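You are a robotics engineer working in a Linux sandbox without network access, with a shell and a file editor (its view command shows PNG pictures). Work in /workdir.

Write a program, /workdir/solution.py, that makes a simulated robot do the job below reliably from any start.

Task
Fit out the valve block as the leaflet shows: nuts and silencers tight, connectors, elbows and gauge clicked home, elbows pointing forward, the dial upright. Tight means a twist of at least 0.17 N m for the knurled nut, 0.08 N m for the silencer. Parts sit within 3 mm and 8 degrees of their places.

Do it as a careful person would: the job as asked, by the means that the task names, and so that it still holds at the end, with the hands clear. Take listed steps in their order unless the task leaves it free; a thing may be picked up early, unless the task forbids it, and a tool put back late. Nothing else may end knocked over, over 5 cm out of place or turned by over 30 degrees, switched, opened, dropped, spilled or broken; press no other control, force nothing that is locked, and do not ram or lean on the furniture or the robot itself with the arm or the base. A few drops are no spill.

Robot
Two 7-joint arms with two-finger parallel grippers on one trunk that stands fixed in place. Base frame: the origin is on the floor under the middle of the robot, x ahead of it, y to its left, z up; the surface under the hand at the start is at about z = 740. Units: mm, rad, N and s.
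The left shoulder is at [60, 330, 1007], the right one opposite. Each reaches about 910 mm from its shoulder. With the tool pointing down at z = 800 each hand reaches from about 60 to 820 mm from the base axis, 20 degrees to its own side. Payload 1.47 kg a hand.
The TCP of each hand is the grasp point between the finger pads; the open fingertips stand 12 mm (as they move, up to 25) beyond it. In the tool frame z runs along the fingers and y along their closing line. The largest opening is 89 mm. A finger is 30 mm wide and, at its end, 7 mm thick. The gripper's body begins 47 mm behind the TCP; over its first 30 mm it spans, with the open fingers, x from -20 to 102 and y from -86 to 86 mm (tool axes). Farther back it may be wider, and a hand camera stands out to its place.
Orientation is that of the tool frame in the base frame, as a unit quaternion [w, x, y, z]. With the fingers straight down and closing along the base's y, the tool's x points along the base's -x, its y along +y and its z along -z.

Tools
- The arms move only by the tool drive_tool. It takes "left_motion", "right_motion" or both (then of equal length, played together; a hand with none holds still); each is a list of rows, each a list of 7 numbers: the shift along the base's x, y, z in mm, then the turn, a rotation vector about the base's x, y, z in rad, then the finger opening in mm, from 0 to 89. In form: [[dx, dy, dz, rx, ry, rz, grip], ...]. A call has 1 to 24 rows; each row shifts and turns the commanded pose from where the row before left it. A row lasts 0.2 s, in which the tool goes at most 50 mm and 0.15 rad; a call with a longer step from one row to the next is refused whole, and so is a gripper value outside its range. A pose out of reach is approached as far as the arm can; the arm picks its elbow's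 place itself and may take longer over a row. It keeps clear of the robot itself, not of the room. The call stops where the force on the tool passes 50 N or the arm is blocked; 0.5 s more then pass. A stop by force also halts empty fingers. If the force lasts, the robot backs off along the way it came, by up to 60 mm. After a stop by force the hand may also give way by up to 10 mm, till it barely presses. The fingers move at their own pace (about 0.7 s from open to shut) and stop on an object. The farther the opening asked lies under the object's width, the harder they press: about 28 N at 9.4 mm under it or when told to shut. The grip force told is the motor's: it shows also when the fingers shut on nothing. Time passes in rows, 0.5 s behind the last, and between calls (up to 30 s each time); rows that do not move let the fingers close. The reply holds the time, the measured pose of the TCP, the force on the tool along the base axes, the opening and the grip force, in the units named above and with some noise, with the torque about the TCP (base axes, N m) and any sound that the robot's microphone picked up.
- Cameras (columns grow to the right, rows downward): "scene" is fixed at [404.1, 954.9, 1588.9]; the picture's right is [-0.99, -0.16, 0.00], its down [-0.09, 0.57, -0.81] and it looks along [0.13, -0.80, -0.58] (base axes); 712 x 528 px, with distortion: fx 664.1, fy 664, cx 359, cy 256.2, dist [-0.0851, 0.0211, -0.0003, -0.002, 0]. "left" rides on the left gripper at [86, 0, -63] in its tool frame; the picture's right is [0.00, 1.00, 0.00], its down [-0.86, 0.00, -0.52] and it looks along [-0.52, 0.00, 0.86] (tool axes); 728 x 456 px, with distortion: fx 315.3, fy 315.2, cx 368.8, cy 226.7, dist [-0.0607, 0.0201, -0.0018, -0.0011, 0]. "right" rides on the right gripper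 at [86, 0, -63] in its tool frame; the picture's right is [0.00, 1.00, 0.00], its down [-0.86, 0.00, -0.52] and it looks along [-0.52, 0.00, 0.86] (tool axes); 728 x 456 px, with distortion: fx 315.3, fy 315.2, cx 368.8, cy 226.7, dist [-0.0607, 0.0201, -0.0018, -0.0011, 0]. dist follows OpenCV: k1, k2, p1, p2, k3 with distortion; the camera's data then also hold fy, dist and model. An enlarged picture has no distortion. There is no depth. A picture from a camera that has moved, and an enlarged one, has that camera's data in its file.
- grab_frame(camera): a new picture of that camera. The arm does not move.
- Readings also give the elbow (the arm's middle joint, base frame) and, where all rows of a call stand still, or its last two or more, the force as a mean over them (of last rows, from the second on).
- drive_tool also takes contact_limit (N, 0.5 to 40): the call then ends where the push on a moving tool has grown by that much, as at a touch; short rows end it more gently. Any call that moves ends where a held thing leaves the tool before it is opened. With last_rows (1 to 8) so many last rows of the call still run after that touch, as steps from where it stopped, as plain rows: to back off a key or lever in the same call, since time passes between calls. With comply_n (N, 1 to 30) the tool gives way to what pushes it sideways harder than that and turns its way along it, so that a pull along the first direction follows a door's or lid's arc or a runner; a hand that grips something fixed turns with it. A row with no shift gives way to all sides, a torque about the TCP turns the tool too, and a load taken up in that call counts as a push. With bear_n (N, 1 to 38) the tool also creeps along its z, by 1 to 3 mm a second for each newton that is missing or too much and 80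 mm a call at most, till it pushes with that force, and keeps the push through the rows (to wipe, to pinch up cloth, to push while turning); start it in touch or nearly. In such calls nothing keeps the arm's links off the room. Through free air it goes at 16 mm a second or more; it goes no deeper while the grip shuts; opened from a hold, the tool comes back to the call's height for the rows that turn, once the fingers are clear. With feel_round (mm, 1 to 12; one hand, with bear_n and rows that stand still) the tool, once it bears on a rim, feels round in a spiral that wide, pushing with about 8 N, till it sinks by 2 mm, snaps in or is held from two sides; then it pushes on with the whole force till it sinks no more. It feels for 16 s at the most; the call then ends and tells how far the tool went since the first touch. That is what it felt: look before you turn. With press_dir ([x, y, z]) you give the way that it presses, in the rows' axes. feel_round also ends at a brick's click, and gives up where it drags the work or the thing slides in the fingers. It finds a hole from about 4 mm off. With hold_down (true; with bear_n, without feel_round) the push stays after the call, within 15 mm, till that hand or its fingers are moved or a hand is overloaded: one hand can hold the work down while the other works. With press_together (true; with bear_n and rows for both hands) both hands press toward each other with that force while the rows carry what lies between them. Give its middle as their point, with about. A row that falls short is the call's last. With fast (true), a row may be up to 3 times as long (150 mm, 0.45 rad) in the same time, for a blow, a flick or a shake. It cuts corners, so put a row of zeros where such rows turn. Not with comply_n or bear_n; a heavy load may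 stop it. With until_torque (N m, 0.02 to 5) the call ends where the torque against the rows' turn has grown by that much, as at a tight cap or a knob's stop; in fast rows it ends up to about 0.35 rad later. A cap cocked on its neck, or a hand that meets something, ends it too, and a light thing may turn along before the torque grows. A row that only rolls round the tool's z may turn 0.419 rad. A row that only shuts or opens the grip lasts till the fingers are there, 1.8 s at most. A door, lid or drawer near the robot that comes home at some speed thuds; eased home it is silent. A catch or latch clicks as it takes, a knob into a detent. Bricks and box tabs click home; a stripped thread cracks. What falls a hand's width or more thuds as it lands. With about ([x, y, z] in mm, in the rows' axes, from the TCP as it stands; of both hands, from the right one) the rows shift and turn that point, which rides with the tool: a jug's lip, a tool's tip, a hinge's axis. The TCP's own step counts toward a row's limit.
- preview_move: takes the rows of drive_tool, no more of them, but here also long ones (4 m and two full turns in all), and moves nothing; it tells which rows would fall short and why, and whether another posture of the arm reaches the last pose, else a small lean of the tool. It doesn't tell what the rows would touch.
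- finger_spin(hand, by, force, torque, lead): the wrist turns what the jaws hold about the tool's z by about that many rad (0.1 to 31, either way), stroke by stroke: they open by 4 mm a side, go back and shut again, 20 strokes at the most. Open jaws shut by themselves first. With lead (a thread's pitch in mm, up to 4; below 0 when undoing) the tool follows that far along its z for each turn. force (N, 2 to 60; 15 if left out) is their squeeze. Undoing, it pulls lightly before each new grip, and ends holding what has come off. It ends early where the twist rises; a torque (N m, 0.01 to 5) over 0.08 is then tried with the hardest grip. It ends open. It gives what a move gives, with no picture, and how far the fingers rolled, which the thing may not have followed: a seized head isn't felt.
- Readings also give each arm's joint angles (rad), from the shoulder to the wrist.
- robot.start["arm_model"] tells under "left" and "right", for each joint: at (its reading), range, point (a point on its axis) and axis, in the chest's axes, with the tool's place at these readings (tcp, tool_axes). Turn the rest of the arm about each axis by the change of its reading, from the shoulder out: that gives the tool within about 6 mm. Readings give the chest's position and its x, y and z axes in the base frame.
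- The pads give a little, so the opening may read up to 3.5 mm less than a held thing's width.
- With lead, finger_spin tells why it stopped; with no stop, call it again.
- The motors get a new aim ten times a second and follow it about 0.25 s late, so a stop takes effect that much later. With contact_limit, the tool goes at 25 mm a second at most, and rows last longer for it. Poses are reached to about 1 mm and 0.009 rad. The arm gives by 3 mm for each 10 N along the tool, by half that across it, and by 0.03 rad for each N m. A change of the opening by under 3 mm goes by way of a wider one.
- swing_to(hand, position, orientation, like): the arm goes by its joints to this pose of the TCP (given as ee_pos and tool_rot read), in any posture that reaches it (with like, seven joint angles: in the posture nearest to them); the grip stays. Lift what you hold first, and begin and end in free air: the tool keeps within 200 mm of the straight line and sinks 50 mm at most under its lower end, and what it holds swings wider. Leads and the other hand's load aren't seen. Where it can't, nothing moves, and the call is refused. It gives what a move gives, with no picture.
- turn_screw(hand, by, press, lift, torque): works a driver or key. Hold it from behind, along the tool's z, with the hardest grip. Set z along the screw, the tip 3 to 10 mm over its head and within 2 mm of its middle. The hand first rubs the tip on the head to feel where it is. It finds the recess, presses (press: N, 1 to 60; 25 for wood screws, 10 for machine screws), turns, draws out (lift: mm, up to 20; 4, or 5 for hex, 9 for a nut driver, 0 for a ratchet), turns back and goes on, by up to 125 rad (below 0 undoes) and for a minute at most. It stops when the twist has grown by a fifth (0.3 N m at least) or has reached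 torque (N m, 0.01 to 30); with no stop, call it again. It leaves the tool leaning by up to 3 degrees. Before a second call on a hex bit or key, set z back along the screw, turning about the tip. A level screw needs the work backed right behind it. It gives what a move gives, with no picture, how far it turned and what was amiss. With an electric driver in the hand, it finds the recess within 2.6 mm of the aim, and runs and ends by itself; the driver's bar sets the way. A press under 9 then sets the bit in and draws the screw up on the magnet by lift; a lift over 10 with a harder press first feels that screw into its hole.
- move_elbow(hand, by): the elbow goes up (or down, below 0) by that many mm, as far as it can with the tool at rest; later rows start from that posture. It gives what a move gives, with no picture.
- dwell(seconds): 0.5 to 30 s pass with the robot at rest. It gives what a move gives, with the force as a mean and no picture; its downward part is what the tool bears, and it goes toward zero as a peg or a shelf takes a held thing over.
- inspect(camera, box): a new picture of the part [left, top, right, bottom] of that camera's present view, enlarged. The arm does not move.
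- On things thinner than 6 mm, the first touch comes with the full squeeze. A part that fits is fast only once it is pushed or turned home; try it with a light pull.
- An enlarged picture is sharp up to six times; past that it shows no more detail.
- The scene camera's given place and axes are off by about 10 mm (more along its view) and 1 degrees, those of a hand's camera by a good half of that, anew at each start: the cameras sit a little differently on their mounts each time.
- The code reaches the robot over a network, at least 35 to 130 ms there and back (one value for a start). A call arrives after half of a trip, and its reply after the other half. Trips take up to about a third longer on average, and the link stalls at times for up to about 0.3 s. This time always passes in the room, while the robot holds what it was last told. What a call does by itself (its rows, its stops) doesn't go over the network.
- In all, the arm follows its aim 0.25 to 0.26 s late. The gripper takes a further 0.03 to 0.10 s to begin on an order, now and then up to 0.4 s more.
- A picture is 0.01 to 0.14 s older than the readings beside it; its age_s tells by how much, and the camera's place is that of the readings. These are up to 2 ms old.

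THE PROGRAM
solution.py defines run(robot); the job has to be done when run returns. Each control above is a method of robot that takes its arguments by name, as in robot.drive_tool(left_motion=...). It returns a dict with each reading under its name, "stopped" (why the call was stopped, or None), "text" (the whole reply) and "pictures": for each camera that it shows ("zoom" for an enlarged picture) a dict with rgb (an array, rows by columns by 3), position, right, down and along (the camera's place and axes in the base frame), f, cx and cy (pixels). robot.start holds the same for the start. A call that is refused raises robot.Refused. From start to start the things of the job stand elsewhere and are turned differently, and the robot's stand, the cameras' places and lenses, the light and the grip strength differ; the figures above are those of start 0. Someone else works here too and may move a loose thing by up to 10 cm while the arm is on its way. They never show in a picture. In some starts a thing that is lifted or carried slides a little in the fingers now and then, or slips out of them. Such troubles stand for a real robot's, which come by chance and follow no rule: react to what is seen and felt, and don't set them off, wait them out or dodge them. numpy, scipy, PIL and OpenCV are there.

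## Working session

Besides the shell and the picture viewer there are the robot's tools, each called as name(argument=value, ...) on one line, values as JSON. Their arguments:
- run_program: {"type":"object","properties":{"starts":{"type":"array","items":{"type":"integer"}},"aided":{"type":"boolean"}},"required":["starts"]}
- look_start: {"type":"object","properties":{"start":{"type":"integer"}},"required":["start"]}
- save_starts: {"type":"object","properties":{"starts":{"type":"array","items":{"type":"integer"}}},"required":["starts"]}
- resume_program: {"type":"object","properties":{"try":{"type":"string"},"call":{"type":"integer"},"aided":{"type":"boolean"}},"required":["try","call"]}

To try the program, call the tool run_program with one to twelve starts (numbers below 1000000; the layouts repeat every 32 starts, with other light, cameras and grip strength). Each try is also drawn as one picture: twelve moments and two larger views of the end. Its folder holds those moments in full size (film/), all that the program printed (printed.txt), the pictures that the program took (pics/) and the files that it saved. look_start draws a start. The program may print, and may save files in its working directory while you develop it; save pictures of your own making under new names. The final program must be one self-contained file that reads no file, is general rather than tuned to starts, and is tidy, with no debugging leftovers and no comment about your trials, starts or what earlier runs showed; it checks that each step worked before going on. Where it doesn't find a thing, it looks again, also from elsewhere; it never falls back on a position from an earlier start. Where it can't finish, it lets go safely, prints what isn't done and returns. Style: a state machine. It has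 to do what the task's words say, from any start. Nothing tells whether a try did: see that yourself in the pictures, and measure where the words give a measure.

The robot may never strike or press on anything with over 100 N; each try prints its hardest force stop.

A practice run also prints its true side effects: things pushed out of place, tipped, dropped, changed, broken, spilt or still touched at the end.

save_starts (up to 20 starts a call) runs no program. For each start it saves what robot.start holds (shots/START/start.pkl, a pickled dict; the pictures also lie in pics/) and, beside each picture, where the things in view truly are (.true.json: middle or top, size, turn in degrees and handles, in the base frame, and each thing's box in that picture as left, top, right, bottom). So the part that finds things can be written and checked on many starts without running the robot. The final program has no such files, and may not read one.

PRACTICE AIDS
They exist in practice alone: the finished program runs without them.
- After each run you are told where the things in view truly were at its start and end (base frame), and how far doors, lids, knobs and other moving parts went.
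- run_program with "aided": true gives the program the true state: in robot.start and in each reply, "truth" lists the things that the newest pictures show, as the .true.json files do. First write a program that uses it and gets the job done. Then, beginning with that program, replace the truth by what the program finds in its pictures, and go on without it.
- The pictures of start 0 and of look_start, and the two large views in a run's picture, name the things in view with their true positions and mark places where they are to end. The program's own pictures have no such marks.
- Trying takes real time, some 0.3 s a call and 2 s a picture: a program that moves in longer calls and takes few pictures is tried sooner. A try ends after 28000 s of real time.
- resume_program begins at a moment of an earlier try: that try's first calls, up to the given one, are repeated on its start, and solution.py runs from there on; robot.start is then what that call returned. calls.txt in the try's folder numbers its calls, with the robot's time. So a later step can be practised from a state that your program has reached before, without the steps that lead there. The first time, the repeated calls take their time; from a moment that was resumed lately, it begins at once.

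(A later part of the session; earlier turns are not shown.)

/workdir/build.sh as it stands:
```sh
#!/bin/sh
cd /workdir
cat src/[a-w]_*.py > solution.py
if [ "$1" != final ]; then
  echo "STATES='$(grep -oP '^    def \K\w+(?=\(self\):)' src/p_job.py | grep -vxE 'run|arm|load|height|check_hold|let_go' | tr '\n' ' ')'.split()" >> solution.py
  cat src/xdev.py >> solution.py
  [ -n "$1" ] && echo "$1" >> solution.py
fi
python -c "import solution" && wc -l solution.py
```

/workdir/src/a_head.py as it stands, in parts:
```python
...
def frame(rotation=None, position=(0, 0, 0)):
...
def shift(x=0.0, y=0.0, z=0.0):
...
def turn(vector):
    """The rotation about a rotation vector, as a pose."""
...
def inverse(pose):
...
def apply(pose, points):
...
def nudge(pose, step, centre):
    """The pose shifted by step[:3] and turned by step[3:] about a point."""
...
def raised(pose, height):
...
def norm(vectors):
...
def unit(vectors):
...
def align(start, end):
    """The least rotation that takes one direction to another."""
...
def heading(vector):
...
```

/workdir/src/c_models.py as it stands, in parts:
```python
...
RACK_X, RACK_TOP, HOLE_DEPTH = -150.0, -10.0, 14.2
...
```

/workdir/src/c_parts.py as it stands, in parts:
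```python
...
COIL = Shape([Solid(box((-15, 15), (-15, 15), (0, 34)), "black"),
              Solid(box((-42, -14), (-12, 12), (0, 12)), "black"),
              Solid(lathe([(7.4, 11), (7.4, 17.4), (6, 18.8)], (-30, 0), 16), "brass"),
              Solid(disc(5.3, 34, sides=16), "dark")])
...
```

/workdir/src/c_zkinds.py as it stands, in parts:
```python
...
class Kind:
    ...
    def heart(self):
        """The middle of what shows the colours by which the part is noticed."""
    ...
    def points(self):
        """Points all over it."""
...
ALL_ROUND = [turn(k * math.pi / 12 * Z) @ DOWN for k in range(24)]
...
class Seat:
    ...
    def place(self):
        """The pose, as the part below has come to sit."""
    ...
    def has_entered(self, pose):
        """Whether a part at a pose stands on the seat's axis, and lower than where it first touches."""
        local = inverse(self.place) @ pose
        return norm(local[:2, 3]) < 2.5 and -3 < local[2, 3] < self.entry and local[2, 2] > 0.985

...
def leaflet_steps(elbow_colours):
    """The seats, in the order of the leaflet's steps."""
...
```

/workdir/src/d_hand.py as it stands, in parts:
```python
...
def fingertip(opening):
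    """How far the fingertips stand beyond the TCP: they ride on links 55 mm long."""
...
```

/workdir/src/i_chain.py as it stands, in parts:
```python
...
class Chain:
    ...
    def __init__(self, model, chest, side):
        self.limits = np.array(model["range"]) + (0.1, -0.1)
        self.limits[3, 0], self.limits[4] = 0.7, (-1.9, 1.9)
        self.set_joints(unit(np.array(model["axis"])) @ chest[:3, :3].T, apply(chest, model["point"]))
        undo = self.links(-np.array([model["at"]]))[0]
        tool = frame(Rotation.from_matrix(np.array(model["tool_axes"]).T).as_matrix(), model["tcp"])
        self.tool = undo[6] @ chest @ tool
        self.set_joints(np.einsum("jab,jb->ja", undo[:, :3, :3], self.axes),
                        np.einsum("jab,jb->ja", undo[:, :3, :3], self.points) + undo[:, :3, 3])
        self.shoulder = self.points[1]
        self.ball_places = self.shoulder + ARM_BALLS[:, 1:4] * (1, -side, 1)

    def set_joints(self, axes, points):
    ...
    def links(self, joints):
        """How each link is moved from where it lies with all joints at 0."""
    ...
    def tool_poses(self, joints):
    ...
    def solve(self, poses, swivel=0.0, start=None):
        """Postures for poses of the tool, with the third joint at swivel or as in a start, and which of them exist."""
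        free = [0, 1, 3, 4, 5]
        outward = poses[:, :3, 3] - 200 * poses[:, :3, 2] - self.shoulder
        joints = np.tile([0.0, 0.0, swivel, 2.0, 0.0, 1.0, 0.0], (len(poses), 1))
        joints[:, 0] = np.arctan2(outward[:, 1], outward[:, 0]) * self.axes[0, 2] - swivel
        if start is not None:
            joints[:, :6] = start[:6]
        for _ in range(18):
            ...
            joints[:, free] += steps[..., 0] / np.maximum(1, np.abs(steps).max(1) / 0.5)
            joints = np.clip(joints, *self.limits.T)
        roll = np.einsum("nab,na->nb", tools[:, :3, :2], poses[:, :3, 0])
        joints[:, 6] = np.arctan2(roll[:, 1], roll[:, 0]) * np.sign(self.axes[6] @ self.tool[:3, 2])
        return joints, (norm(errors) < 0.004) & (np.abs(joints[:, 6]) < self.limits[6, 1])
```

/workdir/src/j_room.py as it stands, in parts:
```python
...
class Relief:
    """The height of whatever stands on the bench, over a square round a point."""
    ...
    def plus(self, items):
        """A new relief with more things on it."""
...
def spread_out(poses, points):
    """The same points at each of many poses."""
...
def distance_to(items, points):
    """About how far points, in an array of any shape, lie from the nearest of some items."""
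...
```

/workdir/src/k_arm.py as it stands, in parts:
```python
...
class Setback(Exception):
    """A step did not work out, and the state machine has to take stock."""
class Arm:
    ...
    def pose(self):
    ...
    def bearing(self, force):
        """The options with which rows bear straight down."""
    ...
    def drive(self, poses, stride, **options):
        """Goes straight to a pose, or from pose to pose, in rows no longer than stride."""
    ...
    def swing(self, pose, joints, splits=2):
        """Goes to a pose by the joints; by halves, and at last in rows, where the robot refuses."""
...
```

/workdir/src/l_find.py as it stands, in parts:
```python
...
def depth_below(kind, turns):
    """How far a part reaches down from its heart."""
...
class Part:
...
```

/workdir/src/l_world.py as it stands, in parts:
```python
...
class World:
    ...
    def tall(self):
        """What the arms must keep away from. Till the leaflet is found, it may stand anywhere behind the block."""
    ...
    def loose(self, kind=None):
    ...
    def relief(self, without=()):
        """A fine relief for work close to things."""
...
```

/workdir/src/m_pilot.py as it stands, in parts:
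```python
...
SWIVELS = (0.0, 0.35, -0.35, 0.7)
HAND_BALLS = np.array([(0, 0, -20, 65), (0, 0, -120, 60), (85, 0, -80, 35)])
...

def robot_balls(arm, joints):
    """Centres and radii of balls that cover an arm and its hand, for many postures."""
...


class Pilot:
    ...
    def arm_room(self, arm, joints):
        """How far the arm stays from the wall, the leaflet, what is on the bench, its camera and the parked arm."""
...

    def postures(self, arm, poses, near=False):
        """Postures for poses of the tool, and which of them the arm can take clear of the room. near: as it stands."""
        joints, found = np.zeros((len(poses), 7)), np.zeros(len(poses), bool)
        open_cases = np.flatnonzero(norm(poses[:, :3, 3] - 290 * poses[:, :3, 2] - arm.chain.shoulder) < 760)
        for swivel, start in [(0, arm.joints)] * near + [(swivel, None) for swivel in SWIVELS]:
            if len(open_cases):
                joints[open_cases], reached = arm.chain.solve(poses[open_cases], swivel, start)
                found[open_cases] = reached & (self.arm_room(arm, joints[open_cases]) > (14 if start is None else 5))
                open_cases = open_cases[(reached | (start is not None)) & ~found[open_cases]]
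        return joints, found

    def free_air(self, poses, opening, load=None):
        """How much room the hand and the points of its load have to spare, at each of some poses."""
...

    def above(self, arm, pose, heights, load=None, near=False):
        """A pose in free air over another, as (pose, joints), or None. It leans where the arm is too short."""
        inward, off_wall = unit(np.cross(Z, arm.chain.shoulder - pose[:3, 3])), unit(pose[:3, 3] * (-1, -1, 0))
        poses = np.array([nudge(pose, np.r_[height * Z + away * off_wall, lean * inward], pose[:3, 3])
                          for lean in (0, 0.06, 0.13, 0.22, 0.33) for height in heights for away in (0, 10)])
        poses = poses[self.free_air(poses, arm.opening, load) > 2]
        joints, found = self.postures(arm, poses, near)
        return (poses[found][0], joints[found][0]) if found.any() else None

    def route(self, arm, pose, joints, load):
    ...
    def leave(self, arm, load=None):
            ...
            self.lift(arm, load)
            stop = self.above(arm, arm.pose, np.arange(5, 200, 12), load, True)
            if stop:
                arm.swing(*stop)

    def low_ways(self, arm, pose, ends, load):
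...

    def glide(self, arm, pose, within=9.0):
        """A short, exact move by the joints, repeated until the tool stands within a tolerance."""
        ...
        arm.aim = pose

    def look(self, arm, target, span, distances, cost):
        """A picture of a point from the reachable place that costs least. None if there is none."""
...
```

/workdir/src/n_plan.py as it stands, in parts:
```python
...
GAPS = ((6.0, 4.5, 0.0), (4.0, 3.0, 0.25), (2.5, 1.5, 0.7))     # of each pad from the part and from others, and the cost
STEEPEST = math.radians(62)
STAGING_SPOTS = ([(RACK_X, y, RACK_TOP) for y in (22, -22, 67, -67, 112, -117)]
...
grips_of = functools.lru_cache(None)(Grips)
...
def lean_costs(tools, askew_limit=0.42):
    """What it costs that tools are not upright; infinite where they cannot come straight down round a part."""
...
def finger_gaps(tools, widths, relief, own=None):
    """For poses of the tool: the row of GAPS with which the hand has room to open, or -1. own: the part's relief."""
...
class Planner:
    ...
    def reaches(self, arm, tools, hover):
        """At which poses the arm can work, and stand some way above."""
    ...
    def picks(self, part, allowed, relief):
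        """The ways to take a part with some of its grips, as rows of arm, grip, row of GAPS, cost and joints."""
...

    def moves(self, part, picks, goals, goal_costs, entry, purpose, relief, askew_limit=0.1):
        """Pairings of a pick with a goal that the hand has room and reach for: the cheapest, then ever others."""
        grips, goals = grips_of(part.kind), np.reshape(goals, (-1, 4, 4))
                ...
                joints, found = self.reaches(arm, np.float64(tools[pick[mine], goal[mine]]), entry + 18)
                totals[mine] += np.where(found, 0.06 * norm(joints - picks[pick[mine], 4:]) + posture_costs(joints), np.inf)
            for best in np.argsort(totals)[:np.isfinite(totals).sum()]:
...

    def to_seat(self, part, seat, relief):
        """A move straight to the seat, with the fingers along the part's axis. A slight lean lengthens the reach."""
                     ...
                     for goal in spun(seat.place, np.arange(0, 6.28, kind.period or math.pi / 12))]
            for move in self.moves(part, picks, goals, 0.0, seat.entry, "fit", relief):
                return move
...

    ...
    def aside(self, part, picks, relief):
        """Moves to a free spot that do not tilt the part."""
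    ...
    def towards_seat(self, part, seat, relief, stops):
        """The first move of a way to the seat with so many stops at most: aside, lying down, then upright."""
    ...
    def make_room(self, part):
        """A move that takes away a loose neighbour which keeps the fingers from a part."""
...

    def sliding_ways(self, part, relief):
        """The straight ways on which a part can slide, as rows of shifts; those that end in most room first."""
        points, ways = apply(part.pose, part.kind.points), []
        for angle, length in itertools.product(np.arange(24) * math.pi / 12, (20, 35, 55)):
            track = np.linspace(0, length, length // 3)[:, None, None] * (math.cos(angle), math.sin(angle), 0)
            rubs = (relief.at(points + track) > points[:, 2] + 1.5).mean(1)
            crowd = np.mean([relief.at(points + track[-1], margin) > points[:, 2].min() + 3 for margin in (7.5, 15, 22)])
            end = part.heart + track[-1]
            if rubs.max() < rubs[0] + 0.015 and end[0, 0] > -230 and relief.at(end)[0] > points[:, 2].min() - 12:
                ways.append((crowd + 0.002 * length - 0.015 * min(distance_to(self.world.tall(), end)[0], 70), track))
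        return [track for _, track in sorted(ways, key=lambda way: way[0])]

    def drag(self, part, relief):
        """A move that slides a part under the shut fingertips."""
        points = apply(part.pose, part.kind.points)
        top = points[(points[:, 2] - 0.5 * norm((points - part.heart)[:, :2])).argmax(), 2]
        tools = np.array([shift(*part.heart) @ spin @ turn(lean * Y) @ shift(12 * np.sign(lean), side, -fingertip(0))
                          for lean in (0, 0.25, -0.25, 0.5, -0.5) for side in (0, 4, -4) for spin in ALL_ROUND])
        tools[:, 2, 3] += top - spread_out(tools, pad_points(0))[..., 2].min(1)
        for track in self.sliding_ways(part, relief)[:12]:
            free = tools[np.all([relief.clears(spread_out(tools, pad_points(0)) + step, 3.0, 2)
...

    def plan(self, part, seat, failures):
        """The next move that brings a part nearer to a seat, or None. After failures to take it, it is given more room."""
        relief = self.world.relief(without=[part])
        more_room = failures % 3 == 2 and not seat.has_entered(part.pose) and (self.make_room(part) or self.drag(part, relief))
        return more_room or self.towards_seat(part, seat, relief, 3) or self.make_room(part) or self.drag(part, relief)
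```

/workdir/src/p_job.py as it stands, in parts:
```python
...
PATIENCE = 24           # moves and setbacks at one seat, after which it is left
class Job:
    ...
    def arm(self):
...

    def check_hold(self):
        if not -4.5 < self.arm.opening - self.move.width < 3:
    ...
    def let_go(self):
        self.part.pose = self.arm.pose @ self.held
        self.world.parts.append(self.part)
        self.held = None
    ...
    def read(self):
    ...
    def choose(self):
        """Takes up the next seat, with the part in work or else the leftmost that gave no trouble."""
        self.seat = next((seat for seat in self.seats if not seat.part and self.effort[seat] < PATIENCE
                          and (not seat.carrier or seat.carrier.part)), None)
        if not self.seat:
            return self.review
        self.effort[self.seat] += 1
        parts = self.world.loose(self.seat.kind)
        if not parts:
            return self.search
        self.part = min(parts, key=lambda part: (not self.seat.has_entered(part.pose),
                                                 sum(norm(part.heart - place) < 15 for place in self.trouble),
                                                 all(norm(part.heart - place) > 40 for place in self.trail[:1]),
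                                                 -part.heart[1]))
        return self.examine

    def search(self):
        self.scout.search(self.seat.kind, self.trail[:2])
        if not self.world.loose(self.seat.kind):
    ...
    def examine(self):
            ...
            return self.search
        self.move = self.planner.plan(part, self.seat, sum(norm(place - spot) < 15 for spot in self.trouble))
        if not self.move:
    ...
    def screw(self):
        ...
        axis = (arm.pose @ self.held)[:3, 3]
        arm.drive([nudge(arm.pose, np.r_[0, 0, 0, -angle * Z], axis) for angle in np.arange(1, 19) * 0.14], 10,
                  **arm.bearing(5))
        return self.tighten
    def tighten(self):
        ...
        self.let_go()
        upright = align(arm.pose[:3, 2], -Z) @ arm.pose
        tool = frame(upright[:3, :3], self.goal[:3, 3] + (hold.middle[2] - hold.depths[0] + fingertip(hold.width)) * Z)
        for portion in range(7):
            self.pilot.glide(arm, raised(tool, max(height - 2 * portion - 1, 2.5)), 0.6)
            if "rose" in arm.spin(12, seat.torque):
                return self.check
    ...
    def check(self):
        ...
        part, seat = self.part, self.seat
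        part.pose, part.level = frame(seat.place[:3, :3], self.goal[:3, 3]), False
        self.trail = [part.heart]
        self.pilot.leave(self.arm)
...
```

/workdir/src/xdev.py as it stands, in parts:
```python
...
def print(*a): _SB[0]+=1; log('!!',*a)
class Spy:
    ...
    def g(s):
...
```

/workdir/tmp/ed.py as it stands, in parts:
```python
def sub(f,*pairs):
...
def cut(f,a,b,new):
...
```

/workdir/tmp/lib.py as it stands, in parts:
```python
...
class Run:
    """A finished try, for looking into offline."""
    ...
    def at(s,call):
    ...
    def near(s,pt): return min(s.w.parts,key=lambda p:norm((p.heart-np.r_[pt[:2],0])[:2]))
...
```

View /workdir/runs/021_start12/film.png

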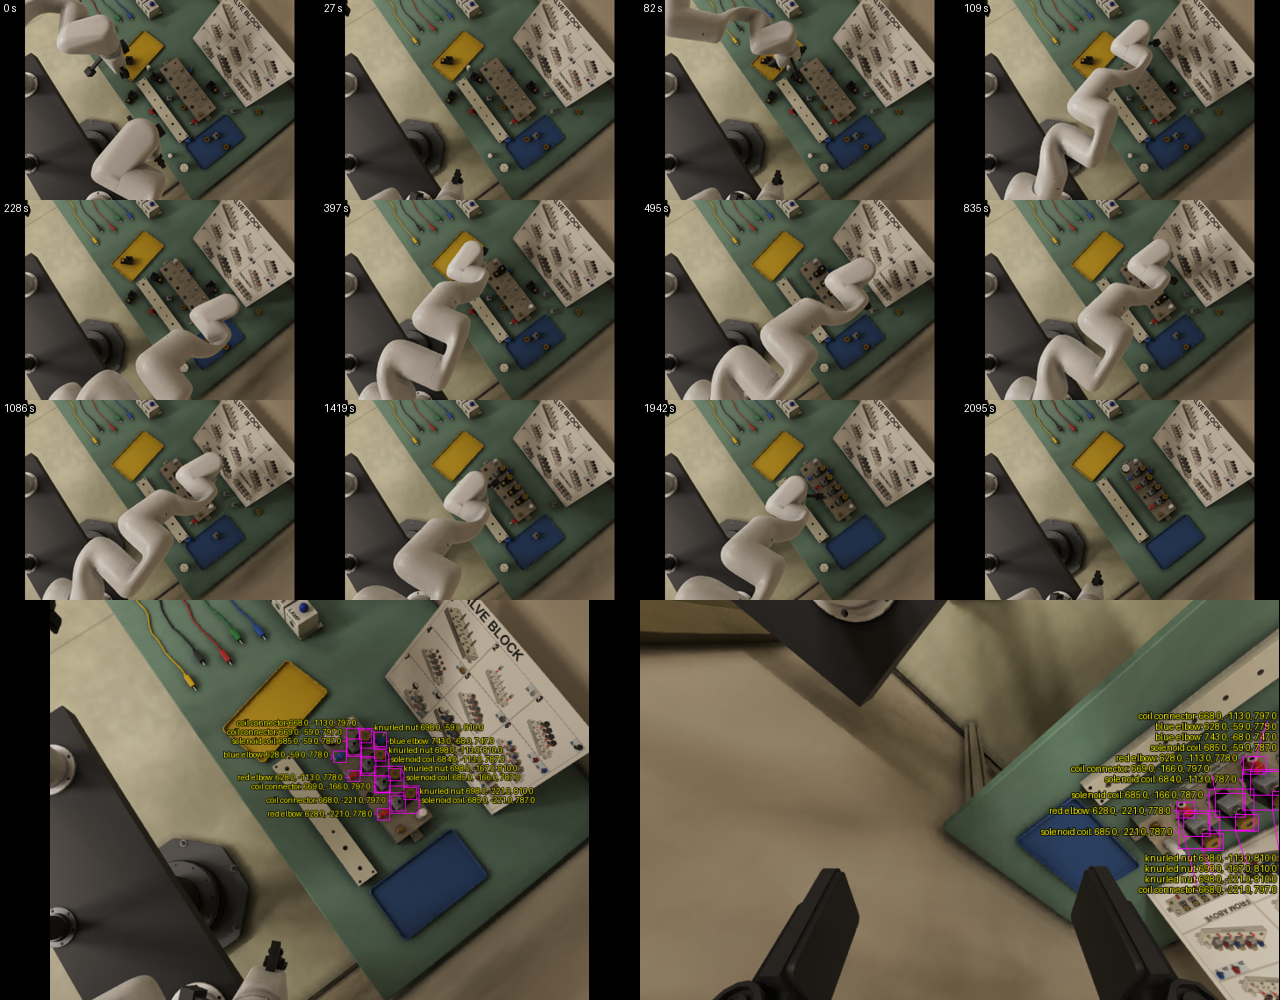

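```bash
cd /workdir && python3 tmp/v.py 021_start12:517,519,535,537 && cat > tmp/t9.py <<'E'
exec(open('tmp/lib.py').read())
r=Run('021_start12'); print(r.leaflet[:3,3], heading(r.leaflet[:3,0]))
for call in (45,519):
    seat=r.at(call); p=r.near((69,65)); print(p.kind.name,p.heart,p.pose[:3,:3].round(2).tolist())
    rel=r.w.relief(without=[p]); g=grips_of(p.kind)
    c=g.costs+lean_costs(p.pose@g.tools); ch=np.flatnonzero(np.isfinite(c)); own=Relief([p.item],p.heart,70,1.0,-999)
    gaps=finger_gaps(p.pose@g.tools[ch],g.widths[ch],rel,own); print(len(ch),(gaps>=0).sum(), collections.Counter(g.widths[ch[gaps>=0]]))
    for a in r.p.arms:
        T=p.pose@g.tools[ch[gaps>=0]]
        print(a.hand,r.p.postures(a,T)[1].sum(), a.chain.solve(T)[1].sum(), r.pl.reaches(a,T,42)[1].sum())
    print('picks',len(r.pl.picks(p,True,rel)),'ways',len(r.pl.sliding_ways(p,rel)), r.pl.drag(p,rel) is not None)
E
python3 tmp/t9.py; cat src/d_hand.py; sed -n 1,200p src/c_models.py
```

```text
[175.43 -17.85 -30.  ] -0.02952243031083564
blue elbow [ 69.2   64.59 -23.17] [[0.55, 0.0, -0.84], [-0.84, -0.0, -0.55], [-0.0, 1.0, -0.0]]
512 5 Counter({np.float64(6.0): 5})
right 1 1 1
left 0 0 0
picks 1 ways 39 True
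blue elbow [ 69.2   64.59 -23.17] [[0.55, 0.0, -0.84], [-0.84, -0.0, -0.55], [-0.0, 1.0, -0.0]]
512 4 Counter({np.float64(6.0): 4})
right 0 0 0
left 0 0 0
picks 0 ways 39 False
# ---------------------------------------------------------------------------------- the hand

CAMERA_IN_TOOL = frame(np.array([[0, -0.85603, -0.51693], [1, 0, 0], [0, -0.51693, 0.85603]]), (86, 0, -63))
WIDEST = 89.0


def fingertip(opening):
    """How far the fingertips stand beyond the TCP: they ride on links 55 mm long."""
    return math.sqrt(55 ** 2 - (opening / 2 - 9) ** 2) - 30


def finger_pieces(opening):
    """Corners of the pads, their backs and the links, in the tool frame."""
    tip, gap = fingertip(opening), opening / 2
    knee_y, knee_z = 51 + 0.44 * opening, -35 - 0.35 * opening
    link = [(x, y, z) for x in (-13, 13) for y, z in
            ((gap + 3, tip - 46), (gap + 13, tip - 39), (knee_y, knee_z + 2), (knee_y, knee_z - 6), (30, -85))]
    left = [box((-15, 15), (gap, gap + 7), (tip - 40, tip)),
            box((-8, 8), (gap + 6, gap + 13), (tip - 46, tip - 7.5)), np.array(link)]
    return left + [piece * (1, -1, 1) for piece in left]


HAND_BODY = [np.vstack([box((-25, 25), (-50, 50), (-48, -47)), box((-36, 36), (-46, 46), (-150, -120))]),
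             rod(39, -215, -150, sides=8),
             box((-56, -30), (-18, 18), (-122, -79)),
             box((72, 107), (-15, 15), (-97, -57)),
             np.vstack([box((30, 40), (-8, 8), (-128, -114)), box((72, 82), (-8, 8), (-97, -83))])]


def skin(pieces, spacing):
    """Points along the edges and across the faces of convex pieces."""
    points = []
    for corners in pieces:
        triangles = corners[ConvexHull(corners).simplices]
        for start, end in zip(triangles.reshape(-1, 3), np.roll(triangles, 1, 1).reshape(-1, 3)):
            points.append(np.linspace(start, end, int(norm(end - start) / spacing) + 2))
    points = np.vstack(pieces + points)
    return points[np.unique((points / (0.8 * spacing)).round(), axis=0, return_index=True)[1]]


@functools.lru_cache(None)
def hand_points(opening):
    """Points all over the hand, widely spaced."""
    return skin(finger_pieces(opening) + HAND_BODY, 20)


@functools.lru_cache(None)
def pad_points(opening):
    """Points on the pads and their backs, closely spaced."""
    pieces = finger_pieces(opening)
    return skin(pieces[:2] + pieces[3:5], 4)


@functools.lru_cache(None)
def body_points(opening):
    """Points on the rest of the hand."""
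    return np.vstack([skin(finger_pieces(opening)[2::3], 10), skin(HAND_BODY, 16)])


def finger_shape(opening):
    return Shape([Solid(piece, "black") for piece in finger_pieces(opening)])


# ------------------------------------------------------------------------- the workplace
# The block's frame lies in the middle of its top face, x to the back and y to the left.

BENCH_Z = -30.0
BLOCK_OVER_FLOOR = 770.0
RACK_X, RACK_TOP, HOLE_DEPTH = -150.0, -10.0, 14.2
STATIONS = (81.0, 27.0, -27.0, -81.0)
STEM_X, PORT_X, PORT_HEIGHT = 28.0, -36.0, 3.0
SILENCER_PORTS = ((28.0, 130.0), (28.0, -130.0))
GAUGE_PORT = (-28.0, 130.0)
RACK_HOLES = ((135, 5.3), (90, 3.7), (45, 3.7), (0, 3.7), (-45, 3.7), (-90, 5.3), (-145, 4.7))
RACK_SCREWS = [(RACK_X + x, y) for x in (-18, 18) for y in (-168, 153)]


def fixture_shape():
    """The valve block and the rack, which are both screwed to the bench."""
    rack = (RACK_X - 25, RACK_X + 25), (-175, 160)
    solids = [Solid(box((-50, 50), (-150, 150), (BENCH_Z, -0.1)), "metal", edged=False),
              Solid(box((-50, 50), (-150, 150), (-0.1, 0)), "metal", "top"),
              Solid(box(*rack, (BENCH_Z, RACK_TOP - 0.1)), "cream", edged=False),
              Solid(box(*rack, (RACK_TOP - 0.1, RACK_TOP)), "cream", "top"),
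              Solid(rod(7.5, 0, PORT_HEIGHT, GAUGE_PORT, 16), "black"),
              Solid(rod(9.5, 0, 7, (-28, -130), 8), "busy", edged=False),
              Solid(rod(6, 0, 19, (-28, -130), 8), "busy", edged=False),
              Solid(box((-12, 12), (-170, 170), (BENCH_Z, -24)), "metal", edged=False)]
    for y in STATIONS:
        solids += [Solid(rod(6.5, 0, PORT_HEIGHT, (PORT_X, y), 16), "black"),
                   Solid(rod(5, 0, 32, (STEM_X, y), 16), "metal", "stem"),
                   Solid(lathe([(4, 31), (4, 44), (3, 45)], (STEM_X, y), 12), "metal", "stem")]
    solids += [Solid(disc(5.15, 0, at, 16), "dark") for at in SILENCER_PORTS]
    solids += [Solid(disc(r, RACK_TOP, (RACK_X, y), 16), "dark") for y, r in RACK_HOLES]
    solids += [Solid(rod(2.7, RACK_TOP, RACK_TOP + 0.9, at, 12), "dark") for at in RACK_SCREWS]
    return Shape(solids)


FIXTURE = fixture_shape()
FIXTURE_MARKS = np.array([(PORT_X, y, 2) for y in STATIONS] + [(*GAUGE_PORT, 2)]
                         + [(*at, 0) for at in SILENCER_PORTS]
                         + [(RACK_X, y, RACK_TOP) for y, _ in RACK_HOLES]
                         + [(*at, RACK_TOP) for at in RACK_SCREWS])
BENCH = Shape([Solid(box((-273, 500), (-403, 800), (-60, BENCH_Z)), "bench")])
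# The controller and the plugs of its leads.
BYSTANDERS = Shape([Solid(box((55, 145), (395, 750), (BENCH_Z, 35)), "busy")] + [
    Solid(box((x - 11, x + 11), (y, 750), (BENCH_Z, -16)), "busy")
    for x, y in ((1, 449), (-54, 474), (-107, 439), (-162, 479), (-215, 482))])
# The wall, its light switch and the wiring chart.
ROOM = Shape([Solid(box((-900, 600), (-500, -417), (BENCH_Z, 900)), "busy"),
              Solid(box((-680, -560), (-420, -395), (340, 470)), "busy"),
              Solid(box((195, 400), (485, 900), (BENCH_Z, 270)), "busy")])

# The frames of the leaflet and the trays lie on the bench: under the page's lower edge, and in the middle.
PAGE = shift(z=4.5) @ turn(math.radians(30) * Y)
LEAFLET = Shape([Solid(apply(PAGE, box((0, 0.1), (-210, 210), (0, 297))), "busy", "page"),
                 Solid(np.vstack([apply(PAGE, box((0.1, 8), (-215, 215), (0, 300))),
                                  box((0.5, 175), (-215, 215), (0, 1))]), "busy", edged=False)])
ELBOWS_ON_PAGE = apply(PAGE, [(0, y, 31.5) for y in (-105.5, -124.7, -143.9, -163)])
TRAY_FLOOR, TRAY_RIM = 4.0, 10.0


def tray_shape(colour):
    rounded = np.vstack([rod(10, 0, TRAY_RIM, (x, y), 16) for x in (-110, 110) for y in (-57, 57)])
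    solids = [Solid(rounded * (1, 1, TRAY_FLOOR / TRAY_RIM), colour)]
    for side in (-1, 1):
        solids += [Solid(rounded[side * rounded[:, 0] > 115], colour), Solid(rounded[side * rounded[:, 1] > 62], colour)]
    return Shape(solids)


TRAYS = {colour: tray_shape(colour) for colour in ("yellow", "navy")}
```

View /workdir/tmp/m.png

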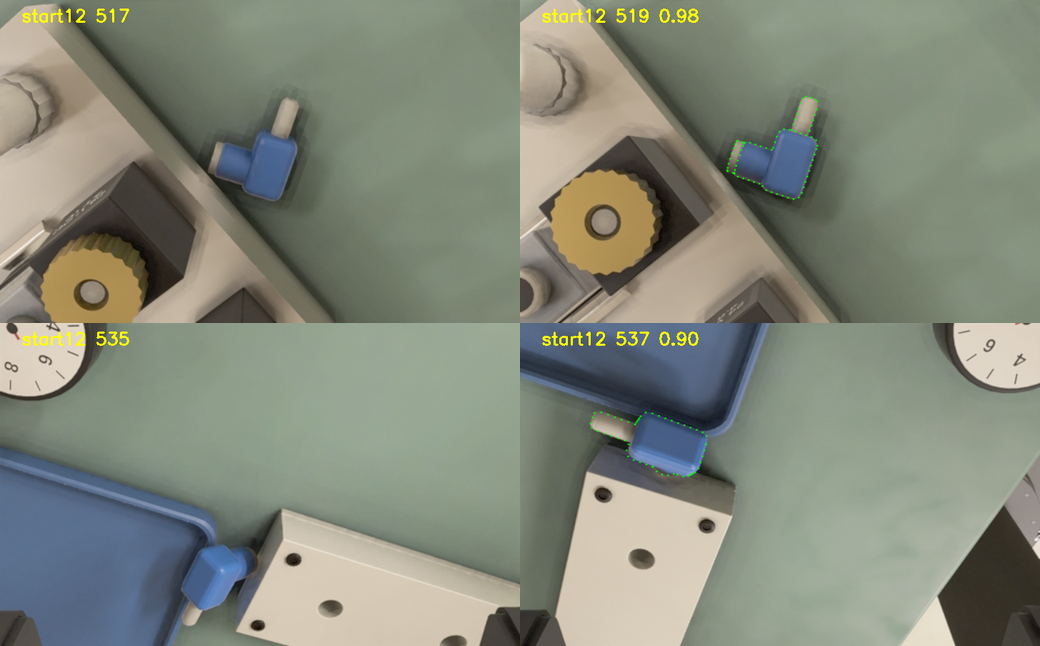

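```bash
cd /workdir && cat > tmp/t9.py <<'E'
exec(open('tmp/lib.py').read())
r=Run('021_start12'); a=r.p.arms[0]; c=a.chain
for q4 in np.arange(0,1.01,.1):
    q=np.array([[0,0,0,q4,0,0,0.]]); L=c.links(q)[0]; w=apply(L[4],c.points[5]); print('%.1f %.1f'%(q4,norm(w-c.shoulder)),end=' | ')
print(c.shoulder, r.p.arms[1].chain.shoulder)
for lim in (0.7,0.5,0.35):
  for a in r.p.arms: a.chain.limits[3,0]=lim
  for call in (45,519):
    seat=r.at(call); p=r.near((69,65))
    rel=r.w.relief(without=[p]); 
    print(lim,call,'picks',len(r.pl.picks(p,True,rel)),'ways',len(r.pl.sliding_ways(p,rel)), r.pl.drag(p,rel) is not None)
E
python3 tmp/t9.py; grep -h '^parts' runs/021_*/log.txt runs/018_*/log.txt | python3 -c "
import sys
for l in sys.stdin:
    P=eval(l[6:]); print([(n[:6],[int(v) for v in p]) for n,p,m in P if abs(p[0])<100 and abs(p[1])<190])
"
```

```text
0.0 636.1 | 0.1 641.7 | 0.2 645.7 | 0.3 648.1 | 0.4 648.9 | 0.5 648.1 | 0.6 645.7 | 0.7 641.6 | 0.8 636.0 | 0.9 628.8 | 1.0 620.1 | [-610.74 -188.34  239.14] [-608.59  471.66  238.95]
0.7 45 picks 1 ways 39 True
0.7 519 picks 0 ways 39 False
0.5 45 picks 1 ways 39 True
0.5 519 picks 0 ways 39 False
0.35 45 picks 1 ways 39 True
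0.35 519 picks 0 ways 39 False
[('coil', [-72, 108, -16]), ('nut', [-80, -74, -23]), ('nut', [-64, -1, -24]), ('red el', [1, -162, 1]), ('blue e', [96, 111, -23]), ('connec', [-94, -133, -19])]
[('coil', [-80, 128, -16]), ('gauge', [-76, 187, -3]), ('blue e', [79, 94, -23]), ('silenc', [47, -172, -8]), ('connec', [91, 19, -18])]
[('coil', [-85, 129, -16]), ('nut', [-66, -56, -23]), ('red el', [-62, -136, -23]), ('blue e', [69, 65, -23]), ('silenc', [-86, 185, -7]), ('connec', [-93, 14, -18])]
[('coil', [-76, 68, -16]), ('coil', [66, 80, -16]), ('gauge', [94, -27, -2]), ('red el', [-78, -40, -23]), ('silenc', [-72, -147, -8]), ('connec', [67, -107, -18])]
[('coil', [80, 117, -16]), ('coil', [-81, -61, -16]), ('nut', [80, -95, -23]), ('nut', [-72, 85, -23]), ('connec', [81, -144, -18]), ('connec', [-83, -154, -19])]
[('nut', [69, 15, -23]), ('nut', [-85, -153, -23]), ('red el', [-94, -16, -23]), ('silenc', [90, -125, -8])]
[('red el', [-98, 6, -23]), ('blue e', [18, 165, -21]), ('connec', [75, -132, -18])]
[('coil', [99, 108, -16]), ('nut', [-73, 16, -23]), ('nut', [-84, -52, -24]), ('red el', [91, -5, -24]), ('connec', [73, -61, -19])]
[('coil', [-72, 130, -16]), ('nut', [-71, -105, -23]), ('nut', [-93, 33, -23]), ('red el', [-87, -39, -23]), ('silenc', [83, -120, -8]), ('connec', [51, -162, -18])]
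[('nut', [-97, 97, -22]), ('red el', [94, 177, -23]), ('blue e', [-39, -172, -23]), ('silenc', [30, 167, -8]), ('silenc', [-72, 175, -7]), ('connec', [-83, -96, -18])]
[('coil', [-95, 23, -16]), ('gauge', [-94, -66, -11]), ('nut', [78, 4, -23]), ('connec', [-81, -158, -18]), ('connec', [81, -129, -19])]
[('coil', [-77, 34, -17]), ('blue e', [-85, 141, -23]), ('blue e', [43, 167, -20]), ('connec', [-69, -91, -19])]
```

```bash
cd /workdir && cat tmp/ed.py && cat > tmp/e1.py <<'E'
exec(open('/workdir/tmp/ed.py').read())
sub('i_chain','''        self.limits = np.array(model["range"]) + (0.1, -0.1)
        self.limits[3, 0], self.limits[4] = 0.7, (-1.9, 1.9)
''','''        self.range = np.array(model["range"])
        self.range[3, 0] = 0.45
        self.limits = self.range + (0.1, -0.1)
        self.limits[3, 0], self.limits[4] = 0.7, (-1.9, 1.9)
''')
sub('i_chain','''        self.shoulder = self.points[1]
''','''        self.shoulder = self.points[1]
        self.roll_sense = np.sign(self.axes[6] @ self.tool[:3, 2])
''')
sub('i_chain','''        """Postures for poses of the tool, with the third joint at swivel or as in a start, and which of them exist."""
''','''        """Postures for poses of the tool, and which of them exist. The third joint is at swivel, or as in a start."""
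        limits = self.limits if start is None else self.range
''')
sub('i_chain','np.clip(joints, *self.limits.T)','np.clip(joints, *limits.T)')
sub('i_chain','np.sign(self.axes[6] @ self.tool[:3, 2])\n        return','self.roll_sense\n        return')
sub('i_chain','< self.limits[6, 1])','< limits[6, 1])')
sub('m_pilot','''    def postures(self, arm, poses, near=False):
        """Postures for poses of the tool, and which of them the arm can take clear of the room. near: as it stands."""''','''    def postures(self, arm, poses):
        """Postures for poses of the tool, and which of them the arm can take clear of the room."""''')
sub('m_pilot','''        for swivel, start in [(0, arm.joints)] * near + [(swivel, None) for swivel in SWIVELS]:
            if len(open_cases):
                joints[open_cases], reached = arm.chain.solve(poses[open_cases], swivel, start)
                found[open_cases] = reached & (self.arm_room(arm, joints[open_cases]) > (14 if start is None else 5))
                open_cases = open_cases[(reached | (start is not None)) & ~found[open_cases]]
''','''        for swivel in SWIVELS:
            if len(open_cases):
                joints[open_cases], reached = arm.chain.solve(poses[open_cases], swivel)
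                found[open_cases] = reached & (self.arm_room(arm, joints[open_cases]) > 14)
                open_cases = open_cases[reached & ~found[open_cases]]
''')
sub('m_pilot','''    def above(self, arm, pose, heights, load=None, near=False):
        """A pose in free air over another, as (pose, joints), or None. It leans where the arm is too short."""
        inward, off_wall = unit(np.cross(Z, arm.chain.shoulder - pose[:3, 3])), unit(pose[:3, 3] * (-1, -1, 0))
        poses = np.array([nudge(pose, np.r_[height * Z + away * off_wall, lean * inward], pose[:3, 3])
                          for lean in (0, 0.06, 0.13, 0.22, 0.33) for height in heights for away in (0, 10)])
        poses = poses[self.free_air(poses, arm.opening, load) > 2]
        joints, found = self.postures(arm, poses, near)
        return (poses[found][0], joints[found][0]) if found.any() else None
''','''    def within_reach(self, arm, pose):
        """A pose, leant as little as the length of the arm needs."""
        poses = np.array([leant(arm, pose, lean) for lean in (0, 0.012, 0.025, 0.05)])
        return poses[self.postures(arm, poses)[1].argmax()]

    def above(self, arm, pose, heights, load=None):
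        """A pose in free air over another, as (pose, joints), or None. It leans where the arm is too short."""
        off_wall = unit(pose[:3, 3] * (-1, -1, 0))
        poses = np.array([shift(*(height * Z + away * off_wall)) @ leant(arm, pose, lean)
                          for lean in (0, 0.06, 0.13, 0.22, 0.33) for height in heights for away in (0, 10)])
        poses = poses[self.free_air(poses, arm.opening, load) > 2]
        joints, found = self.postures(arm, poses)
        return (poses[found][0], joints[found][0]) if found.any() else None
''')
sub('m_pilot','''def robot_balls(arm, joints):''','''def leant(arm, pose, angle):
    """A pose of the tool, with the wrist leant toward the shoulder."""
    return nudge(pose, np.r_[0, 0, 0, angle * unit(np.cross(Z, arm.chain.shoulder - pose[:3, 3]))], pose[:3, 3])


def robot_balls(arm, joints):''')
sub('m_pilot','''            stop = self.above(arm, arm.pose, np.arange(5, 200, 12), load, True)
            if stop:
                arm.swing(*stop)
''','''            stop = self.above(arm, arm.pose, np.arange(5, 200, 12), load)
            if stop:
                self.go_straight(arm, stop[0])
''')
s=open('/workdir/src/m_pilot.py').read()
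a=s.index('    def glide('); b=s.index('    def look(')
s=s[:a]+'''    def go_straight(self, arm, pose):
        """A short move. It is made by the joints, which is more exact, where the hand then keeps to the straight line."""
        for (joints,), (found,) in (self.postures(arm, pose[None]), arm.chain.solve(pose[None], start=arm.joints)):
            start, middle, end = spread_out(arm.chain.tool_poses(np.linspace(arm.joints, joints, 3)), HAND_BALLS[::2, :3])
            if found and norm(middle - (start + end) / 2).max() < 2.5 and np.abs(joints - arm.joints).max() < 1:
                arm.swing(pose, joints)
                return
        if stopped := arm.drive(pose, 5, contact_limit=10):
            raise Setback(f"the {arm.hand} arm was {stopped}")

    def glide(self, arm, pose, within=9.0):
        """A short move, repeated until the tool stands within a tolerance."""
        self.go_straight(arm, pose)
        for share in (0.0, 0.7, 0.7):
            if norm((arm.pose - pose)[:2, 3]) > within:
                self.go_straight(arm, shift(*share * (arm.aim - arm.pose)[:3, 3]) @ pose)
        if norm((arm.pose - pose)[:3, 3]) > 6:
            arm.aim = arm.pose
            raise Setback(f"the {arm.hand} arm does not reach")
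        arm.aim = pose

'''+s[b:]
open('/workdir/src/m_pilot.py','w').write(s)

# planner
sub('n_plan','''    def moves(self, part, picks, goals, goal_costs, entry, purpose, relief, askew_limit=0.1):
        """Pairings of a pick with a goal that the hand has room and reach for: the cheapest, then ever others."""''','''    def moves(self, part, picks, goals, goal_costs, entry, purpose, relief, askew_limit=0.1, roll=0.0):
        """Pairings of a pick with a goal that the hand has room and reach for: the cheapest, then ever others.

        roll: how far the wrist is to turn on at the goal.
        """''')
sub('n_plan','''                totals[mine] += np.where(found,''','''                found &= joints[:, 6] * arm.chain.roll_sense + roll < arm.chain.limits[6, 1] - 0.1 * roll
                totals[mine] += np.where(found,''')
sub('n_plan','''            for move in self.moves(part, picks, goals, 0.0, seat.entry, "fit", relief):''','''            for move in self.moves(part, picks, goals, 0.0, seat.entry, "fit", relief,
                                   roll=FIRST_TURN * (seat.joint == "screw")):''')
sub('n_plan','''STEEPEST = ''','''FIRST_TURN = 2.5        # by which a thread is started, before the part is let go
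STEEPEST = ''')
sub('n_plan','''        relief = self.world.relief(without=[part])
        more_room = failures % 3 == 2 and not seat.has_entered(part.pose) and (self.make_room(part) or self.drag(part, relief))
        return more_room or self.towards_seat(part, seat, relief, 3) or self.make_room(part) or self.drag(part, relief)
''','''        relief = self.world.relief(without=[part])
        if part.kind is not seat.kind:
            return next(self.aside(part, self.picks(part, True, relief), relief), None) or self.drag(part, relief)
        if seat.has_entered(part.pose):
            return self.to_seat(part, seat, relief)
        more_room = failures % 3 == 2 and (self.make_room(part) or self.drag(part, relief))
        return more_room or self.towards_seat(part, seat, relief, 3) or self.make_room(part) or self.drag(part, relief)
''')
sub('n_plan','''    def plan(self, part, seat, failures):
        """The next move that brings a part nearer to a seat, or None. After failures to take it, it is given more room."""''','''    def soon_hemmed_in(self, parts, seats):
        """One of some parts that the fingers will hardly get at once the seats are filled, or None."""
        fitted = [(seat.kind.shape, seat.pose) for seat in seats]
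        return next((part for part in parts if distance_to(fitted, part.heart[None])[0] < 70
                     and len(self.picks(part, True, self.world.relief(without=[part]).plus(fitted))) < 6), None)

    def plan(self, part, seat, failures):
        """The next move that brings a part nearer to a seat, or else into the open. None if there is none.

        After failures to take the part, it is given more room.
        """''')
sub('n_plan','''        tools = np.array([shift(*part.heart) @ spin @ turn(lean * Y) @ shift(12 * np.sign(lean), side, -fingertip(0))
                          for lean in (0, 0.25, -0.25, 0.5, -0.5) for side in (0, 4, -4) for spin in ALL_ROUND])
''','''        stances = [(0, 0), (0, 10), (0, -10)] + [(lean, 12 * np.sign(lean)) for lean in (0.12, -0.12, 0.25, -0.25, 0.5, -0.5)]
        tools = np.array([shift(*part.heart) @ spin @ turn(lean * Y) @ shift(ahead, side, -fingertip(0))
                          for lean, ahead in stances for side in (0, 4, -4) for spin in ALL_ROUND])
''')
sub('c_zkinds','norm(local[:2, 3]) < 2.5 and -3 < local[2, 3] < self.entry and local[2, 2] > 0.985','norm(local[:2, 3]) < 3.5 and -5 < local[2, 3] < self.entry and local[2, 2] > 0.98')
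# job
sub('p_job','''        self.part.pose = self.arm.pose @ self.held
''','''        self.part.pose, self.part.level = self.arm.pose @ self.held, False
''')
sub('p_job','''        part.pose, part.level = frame(seat.place[:3, :3], self.goal[:3, 3]), False
''','''        part.pose = frame(seat.place[:3, :3], self.goal[:3, 3])
''')
sub('p_job','''        parts = self.world.loose(self.seat.kind)
        if not parts:
            return self.search
        self.part = min(parts, key=lambda part: (not self.seat.has_entered(part.pose),
                                                 sum(norm(part.heart - place) < 15 for place in self.trouble),
                                                 all(norm(part.heart - place) > 40 for place in self.trail[:1]),
                                                 -part.heart[1]))
        return self.examine
''','''        parts = self.world.loose(self.seat.kind)
        if not parts:
            return self.search
        self.part = min(parts, key=lambda part: (not self.seat.has_entered(part.pose), self.failures(part.heart),
                                                 all(norm(part.heart - place) > 40 for place in self.trail[:1]),
                                                 -part.heart[1]))
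        if self.seat.kind.shape is COIL and self.effort[self.seat] < PATIENCE / 2 and not self.seat.has_entered(self.part.pose):
            untried = [part for part in self.world.loose() if not self.failures(part.heart)]
            self.part = self.planner.soon_hemmed_in(untried, self.seats) or self.part
        return self.examine
''')
sub('p_job','''        """Takes up the next seat, with the part in work or else the leftmost that gave no trouble."""''','''        """Takes up the next seat, with the part in work or else the leftmost that gave no trouble.

        Before the coils go on, the parts that they would hem in are brought into the open.
        """''')
sub('p_job','sum(norm(place - spot) < 15 for spot in self.trouble))','self.failures(place))')
sub('p_job','''    def check_hold(self):''','''    def failures(self, place):
        return sum(norm(place - spot) < 15 for spot in self.trouble)

    def check_hold(self):''')
sub('p_job','''np.arange(1, 19) * 0.14], 10,
                  **arm.bearing(5))''','''np.linspace(0, FIRST_TURN, 19)[1:]],
                  10, **arm.bearing(5))''')
sub('p_job','''        upright = align(arm.pose[:3, 2], -Z) @ arm.pose
        tool = frame(upright[:3, :3], self.goal[:3, 3] + (hold.middle[2] - hold.depths[0] + fingertip(hold.width)) * Z)
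        for portion in range(7):
            self.pilot.glide(arm, raised(tool, max(height - 2 * portion - 1, 2.5)), 0.6)
''','''        unwound = turn((arm.joints[6] * arm.chain.roll_sense + FIRST_TURN / 2) * Z) @ align(arm.pose[:3, 2], -Z) @ arm.pose
        tool = frame(unwound[:3, :3], self.goal[:3, 3] + (hold.middle[2] - hold.depths[0] + fingertip(hold.width)) * Z)
        for portion in range(7):
            self.pilot.glide(arm, self.pilot.within_reach(arm, raised(tool, max(height - 2 * portion - 1, 2.5))), 0.6)
''')
E
python3 tmp/e1.py && ./build.sh && python3 tmp/t9.py | tail -6
```

```text
def sub(f,*pairs):
    f='/workdir/'+f; s=open(f).read()
    for a,b in pairs:
        assert a in s,(f,a)
        s=s.replace(a,b)
    open(f,'w').write(s)
def cut(f,a,b,new):
    f='/workdir/'+f; s=open(f).read(); i=s.index(a); j=len(s) if b is None else s.index(b,i)
    open(f,'w').write(s[:i]+new+s[j:])Traceback (most recent call last):
  File "/workdir/tmp/e1.py", line 2, in <module>
    sub('i_chain','''        self.limits = np.array(model["range"]) + (0.1, -0.1)
    ~~~^^^^^^^^^^^^^^^^^^^^^^^^^^^^^^^^^^^^^^^^^^^^^^^^^^^^^^^^^^^^^^^^^^^^^^^^^^
            self.limits[3, 0], self.limits[4] = 0.7, (-1.9, 1.9)
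            ^^^^^^^^^^^^^^^^^^^^^^^^^^^^^^^^^^^^^^^^^^^^^^^^^^^^
    ...<3 lines>...
            self.limits[3, 0], self.limits[4] = 0.7, (-1.9, 1.9)
            ^^^^^^^^^^^^^^^^^^^^^^^^^^^^^^^^^^^^^^^^^^^^^^^^^^^^
    ''')
    ^^^^
  File "<string>", line 2, in sub
FileNotFoundError: [Errno 2] No such file or directory: '/workdir/i_chain'
```

```bash
cd /workdir && python3 - <<'E'
s=open('tmp/e1.py').read()
s=s.replace("exec(open('/workdir/tmp/ed.py').read())","exec(open('/workdir/tmp/ed.py').read())\n_sub=sub\ndef sub(f,a,b): _sub('src/'+f+'.py',(a,b))")
i=s.index("sub('p_job','''        upright = align(")
s=s[:i]+'''
cut('src/p_job.py','        upright = align(arm.pose','            if "rose" in',"""
        def centred(over):
            upright = align(arm.pose[:3, 2], -Z) @ arm.pose
            tip = (hold.middle[2] - hold.depths[0] + fingertip(hold.width) + max(over, 2.5)) * Z
            return self.pilot.within_reach(arm, frame(upright[:3, :3], self.goal[:3, 3] + tip))

        self.pilot.glide(arm, centred(height))
        for portion in range(7):
            arm.roll_to(-FIRST_TURN / 2)
            self.pilot.glide(arm, centred(height - 2 * portion - 1), 0.6)
""")
sub('k_arm','    def picture(self',"""    def roll_to(self, angle):
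        \\"\\"\\"Rolls the hand about its own axis, till the last joint stands at an angle.\\"\\"\\"
        sense = self.chain.roll_sense
        self.swing(self.aim @ turn((angle - sense * self.joints[6]) * Z), np.r_[self.joints[:6], sense * angle])

    def picture(self""")
'''
open('tmp/e1.py','w').write(s)
open('tmp/ed.py','a').write("\ndef rep(f,a,b): sub('src/'+f+'.py',(a,b))\n")
E
python3 tmp/e1.py && ./build.sh && python3 tmp/t9.py | tail -6; grep -n -A22 'def tighten' src/p_job.py
```

```text
2524 solution.py
0.7 45 picks 1 ways 39 True
0.7 519 picks 0 ways 39 True
0.5 45 picks 1 ways 39 True
0.5 519 picks 0 ways 39 True
0.35 45 picks 1 ways 39 True
0.35 519 picks 0 ways 39 True
261:    def tighten(self):
262-        """Spins the part down with the fingers along its axis, till the twist is reached."""
263-        arm, seat = self.arm, self.seat
264-        hold, height = seat.kind.holds[0], self.height
265-        self.let_go()
266-
267-        def centred(over):
268-            upright = align(arm.pose[:3, 2], -Z) @ arm.pose
269-            tip = (hold.middle[2] - hold.depths[0] + fingertip(hold.width) + max(over, 2.5)) * Z
270-            return self.pilot.within_reach(arm, frame(upright[:3, :3], self.goal[:3, 3] + tip))
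271-
272-        self.pilot.glide(arm, centred(height))
273-        for portion in range(7):
274-            arm.roll_to(-FIRST_TURN / 2)
275-            self.pilot.glide(arm, centred(height - 2 * portion - 1), 0.6)
276-            if "rose" in arm.spin(12, seat.torque):
277-                return self.check
278-        raise Setback("the part does not get tight")
279-
280-    def release(self):
281-        self.let_go()
282-        if self.move.purpose == "fit":
283-            return self.check
```

```bash
cd /workdir && cat > tmp/stress.py <<'E'
exec(open('/workdir/tmp/lib.py').read())
def settle(m):
    part=m.part; part.pose=raised(m.goal,(RACK_TOP+part.kind.proud-m.goal[2,3])*(m.purpose=="hole"))
for d in sys.argv[2:]:
    r=Run(d); rng=np.random.default_rng(1); fails=[]; n=0; t=time.time(); drags=0
    while n<int(sys.argv[1]):
        k=rng.integers(2,19); seats=leaflet_steps(['blue','red','blue','red']); r.w.parts=[]; r.w.overview_key=None
        for q in seats[:k]: q.part=Part(q.kind,q.pose,seat=q); r.w.parts.append(q.part)
        seat=seats[k]; kind=seat.kind; R=turn(rng.uniform(0,6.28)*Z)@kind.rests[rng.integers(len(kind.rests))]
        if kind.holes and R[2,2]>0.9: R=turn(rng.uniform(0,6.28)*Z)@(kind.sides[0] if kind.name=='gauge' else R)
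        h=np.array([rng.uniform(-250,170),rng.uniform(-390,400) if rng.random()<0.5 else rng.uniform(-200,200),0]); h[2]=r.w.ground.at(h)
        if h[2]>-20: continue
        h[2]+=depth_below(kind,R[None,:3,:3])[0]; p=Part(kind,shift(*h)@R@shift(*-kind.heart))
        pts=apply(p.pose,kind.points)
        if (r.w.relief().at(pts,3)>pts[:,2]+0.7).any(): continue
        r.w.parts.append(p); n+=1; way=''
        for _ in range(7):
            m=r.pl.plan(p,seat,0)
            if not m: break
            way+=m.purpose[0]; drags+=m.purpose=='drag'
            if m.purpose=='fit': break
            settle(m)
        if not m or m.purpose!='fit': fails.append((kind.name,h[:2].round().tolist(),way))
    print(d,'block x %.0f y %.0f'%tuple(inverse(r.base)[:2,3]),'leaflet',r.leaflet[:2,3].round(),n,'%.0fs'%(time.time()-t),'drags',drags,fails,flush=True)
E
(python3 tmp/stress.py 100 021_start12 021_start1 > tmp/o1 2>&1 & python3 tmp/stress.py 100 021_start3 021_start8 > tmp/o2 2>&1; wait); cat tmp/o1 tmp/o2
```

```text
021_start12 block x 671 y -139 leaflet [175. -18.] 100 137s drags 7 [('nut', [68.0, 117.0], '')]
021_start1 block x 520 y -140 leaflet [183.  26.] 100 96s drags 6 []
021_start3 block x 670 y -90 leaflet [182. -30.] 100 192s drags 25 [('nut', [68.0, 117.0], ''), ('red elbow', [95.0, -103.0], 'ddddddd'), ('blue elbow', [142.0, -43.0], 'ddddddd')]
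021_start8 block x 620 y -189 leaflet [177.   2.] 100 91s drags 0 []
```

```bash
cd /workdir && cat > tmp/e1.py <<'E'
exec(open('/workdir/tmp/ed.py').read())
cut('src/n_plan.py','    def sliding_ways','    def drag(','''    def sliding_ways(self, part, relief):
        """Straight ways on which a part can slide, as rows of shifts; first those that end where it can be taken."""
        points, ways = apply(part.pose, part.kind.points), []
        for angle, length in itertools.product(np.arange(24) * math.pi / 12, (20, 35, 55, 80)):
            track = np.linspace(0, length, length // 3)[:, None, None] * (math.cos(angle), math.sin(angle), 0)
            rubs = (relief.at(points + track) > points[:, 2] + 1.5).mean(1)
            crowd = np.mean([relief.at(points + track[-1], margin) > points[:, 2].min() + 3 for margin in (7.5, 15, 22)])
            end = part.heart + track[-1]
            far = max(min(norm(end - arm.chain.shoulder)[0] for arm in self.pilot.arms) - 720, 0)
            if rubs.max() < rubs[0] + 0.015 and end[0, 0] > -230 and relief.at(end)[0] > points[:, 2].min() - 12:
                room = min(distance_to(self.world.tall(), end)[0], 70)
                ways.append((crowd + 0.002 * length + 0.008 * far - 0.015 * room, track))
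        tracks = [track for _, track in sorted(ways, key=lambda way: way[0])[:24]]
        for track in tracks:
            if len(self.picks(Part(part.kind, shift(*track[-1, 0]) @ part.pose), True, relief)) > 5:
                yield track
        yield from tracks

''')
rep('n_plan','self.sliding_ways(part, relief)[:12]','self.sliding_ways(part, relief)')
E
python3 tmp/e1.py; sed -i 's/len(r.pl.sliding_ways(p,rel))/0/' tmp/t9.py
(python3 tmp/stress.py 100 021_start12 > tmp/o1 2>&1 & python3 tmp/stress.py 100 021_start3 > tmp/o2 2>&1; wait); cat tmp/o1 tmp/o2
```

```text
021_start12 block x 671 y -139 leaflet [175. -18.] 100 144s drags 3 [('nut', [68.0, 117.0], '')]
021_start3 block x 670 y -90 leaflet [182. -30.] 100 193s drags 27 [('nut', [68.0, 117.0], ''), ('red elbow', [95.0, -103.0], 'ddddddd'), ('red elbow', [87.0, -34.0], 'ddddddg'), ('blue elbow', [142.0, -43.0], 'ddddddd')]
```

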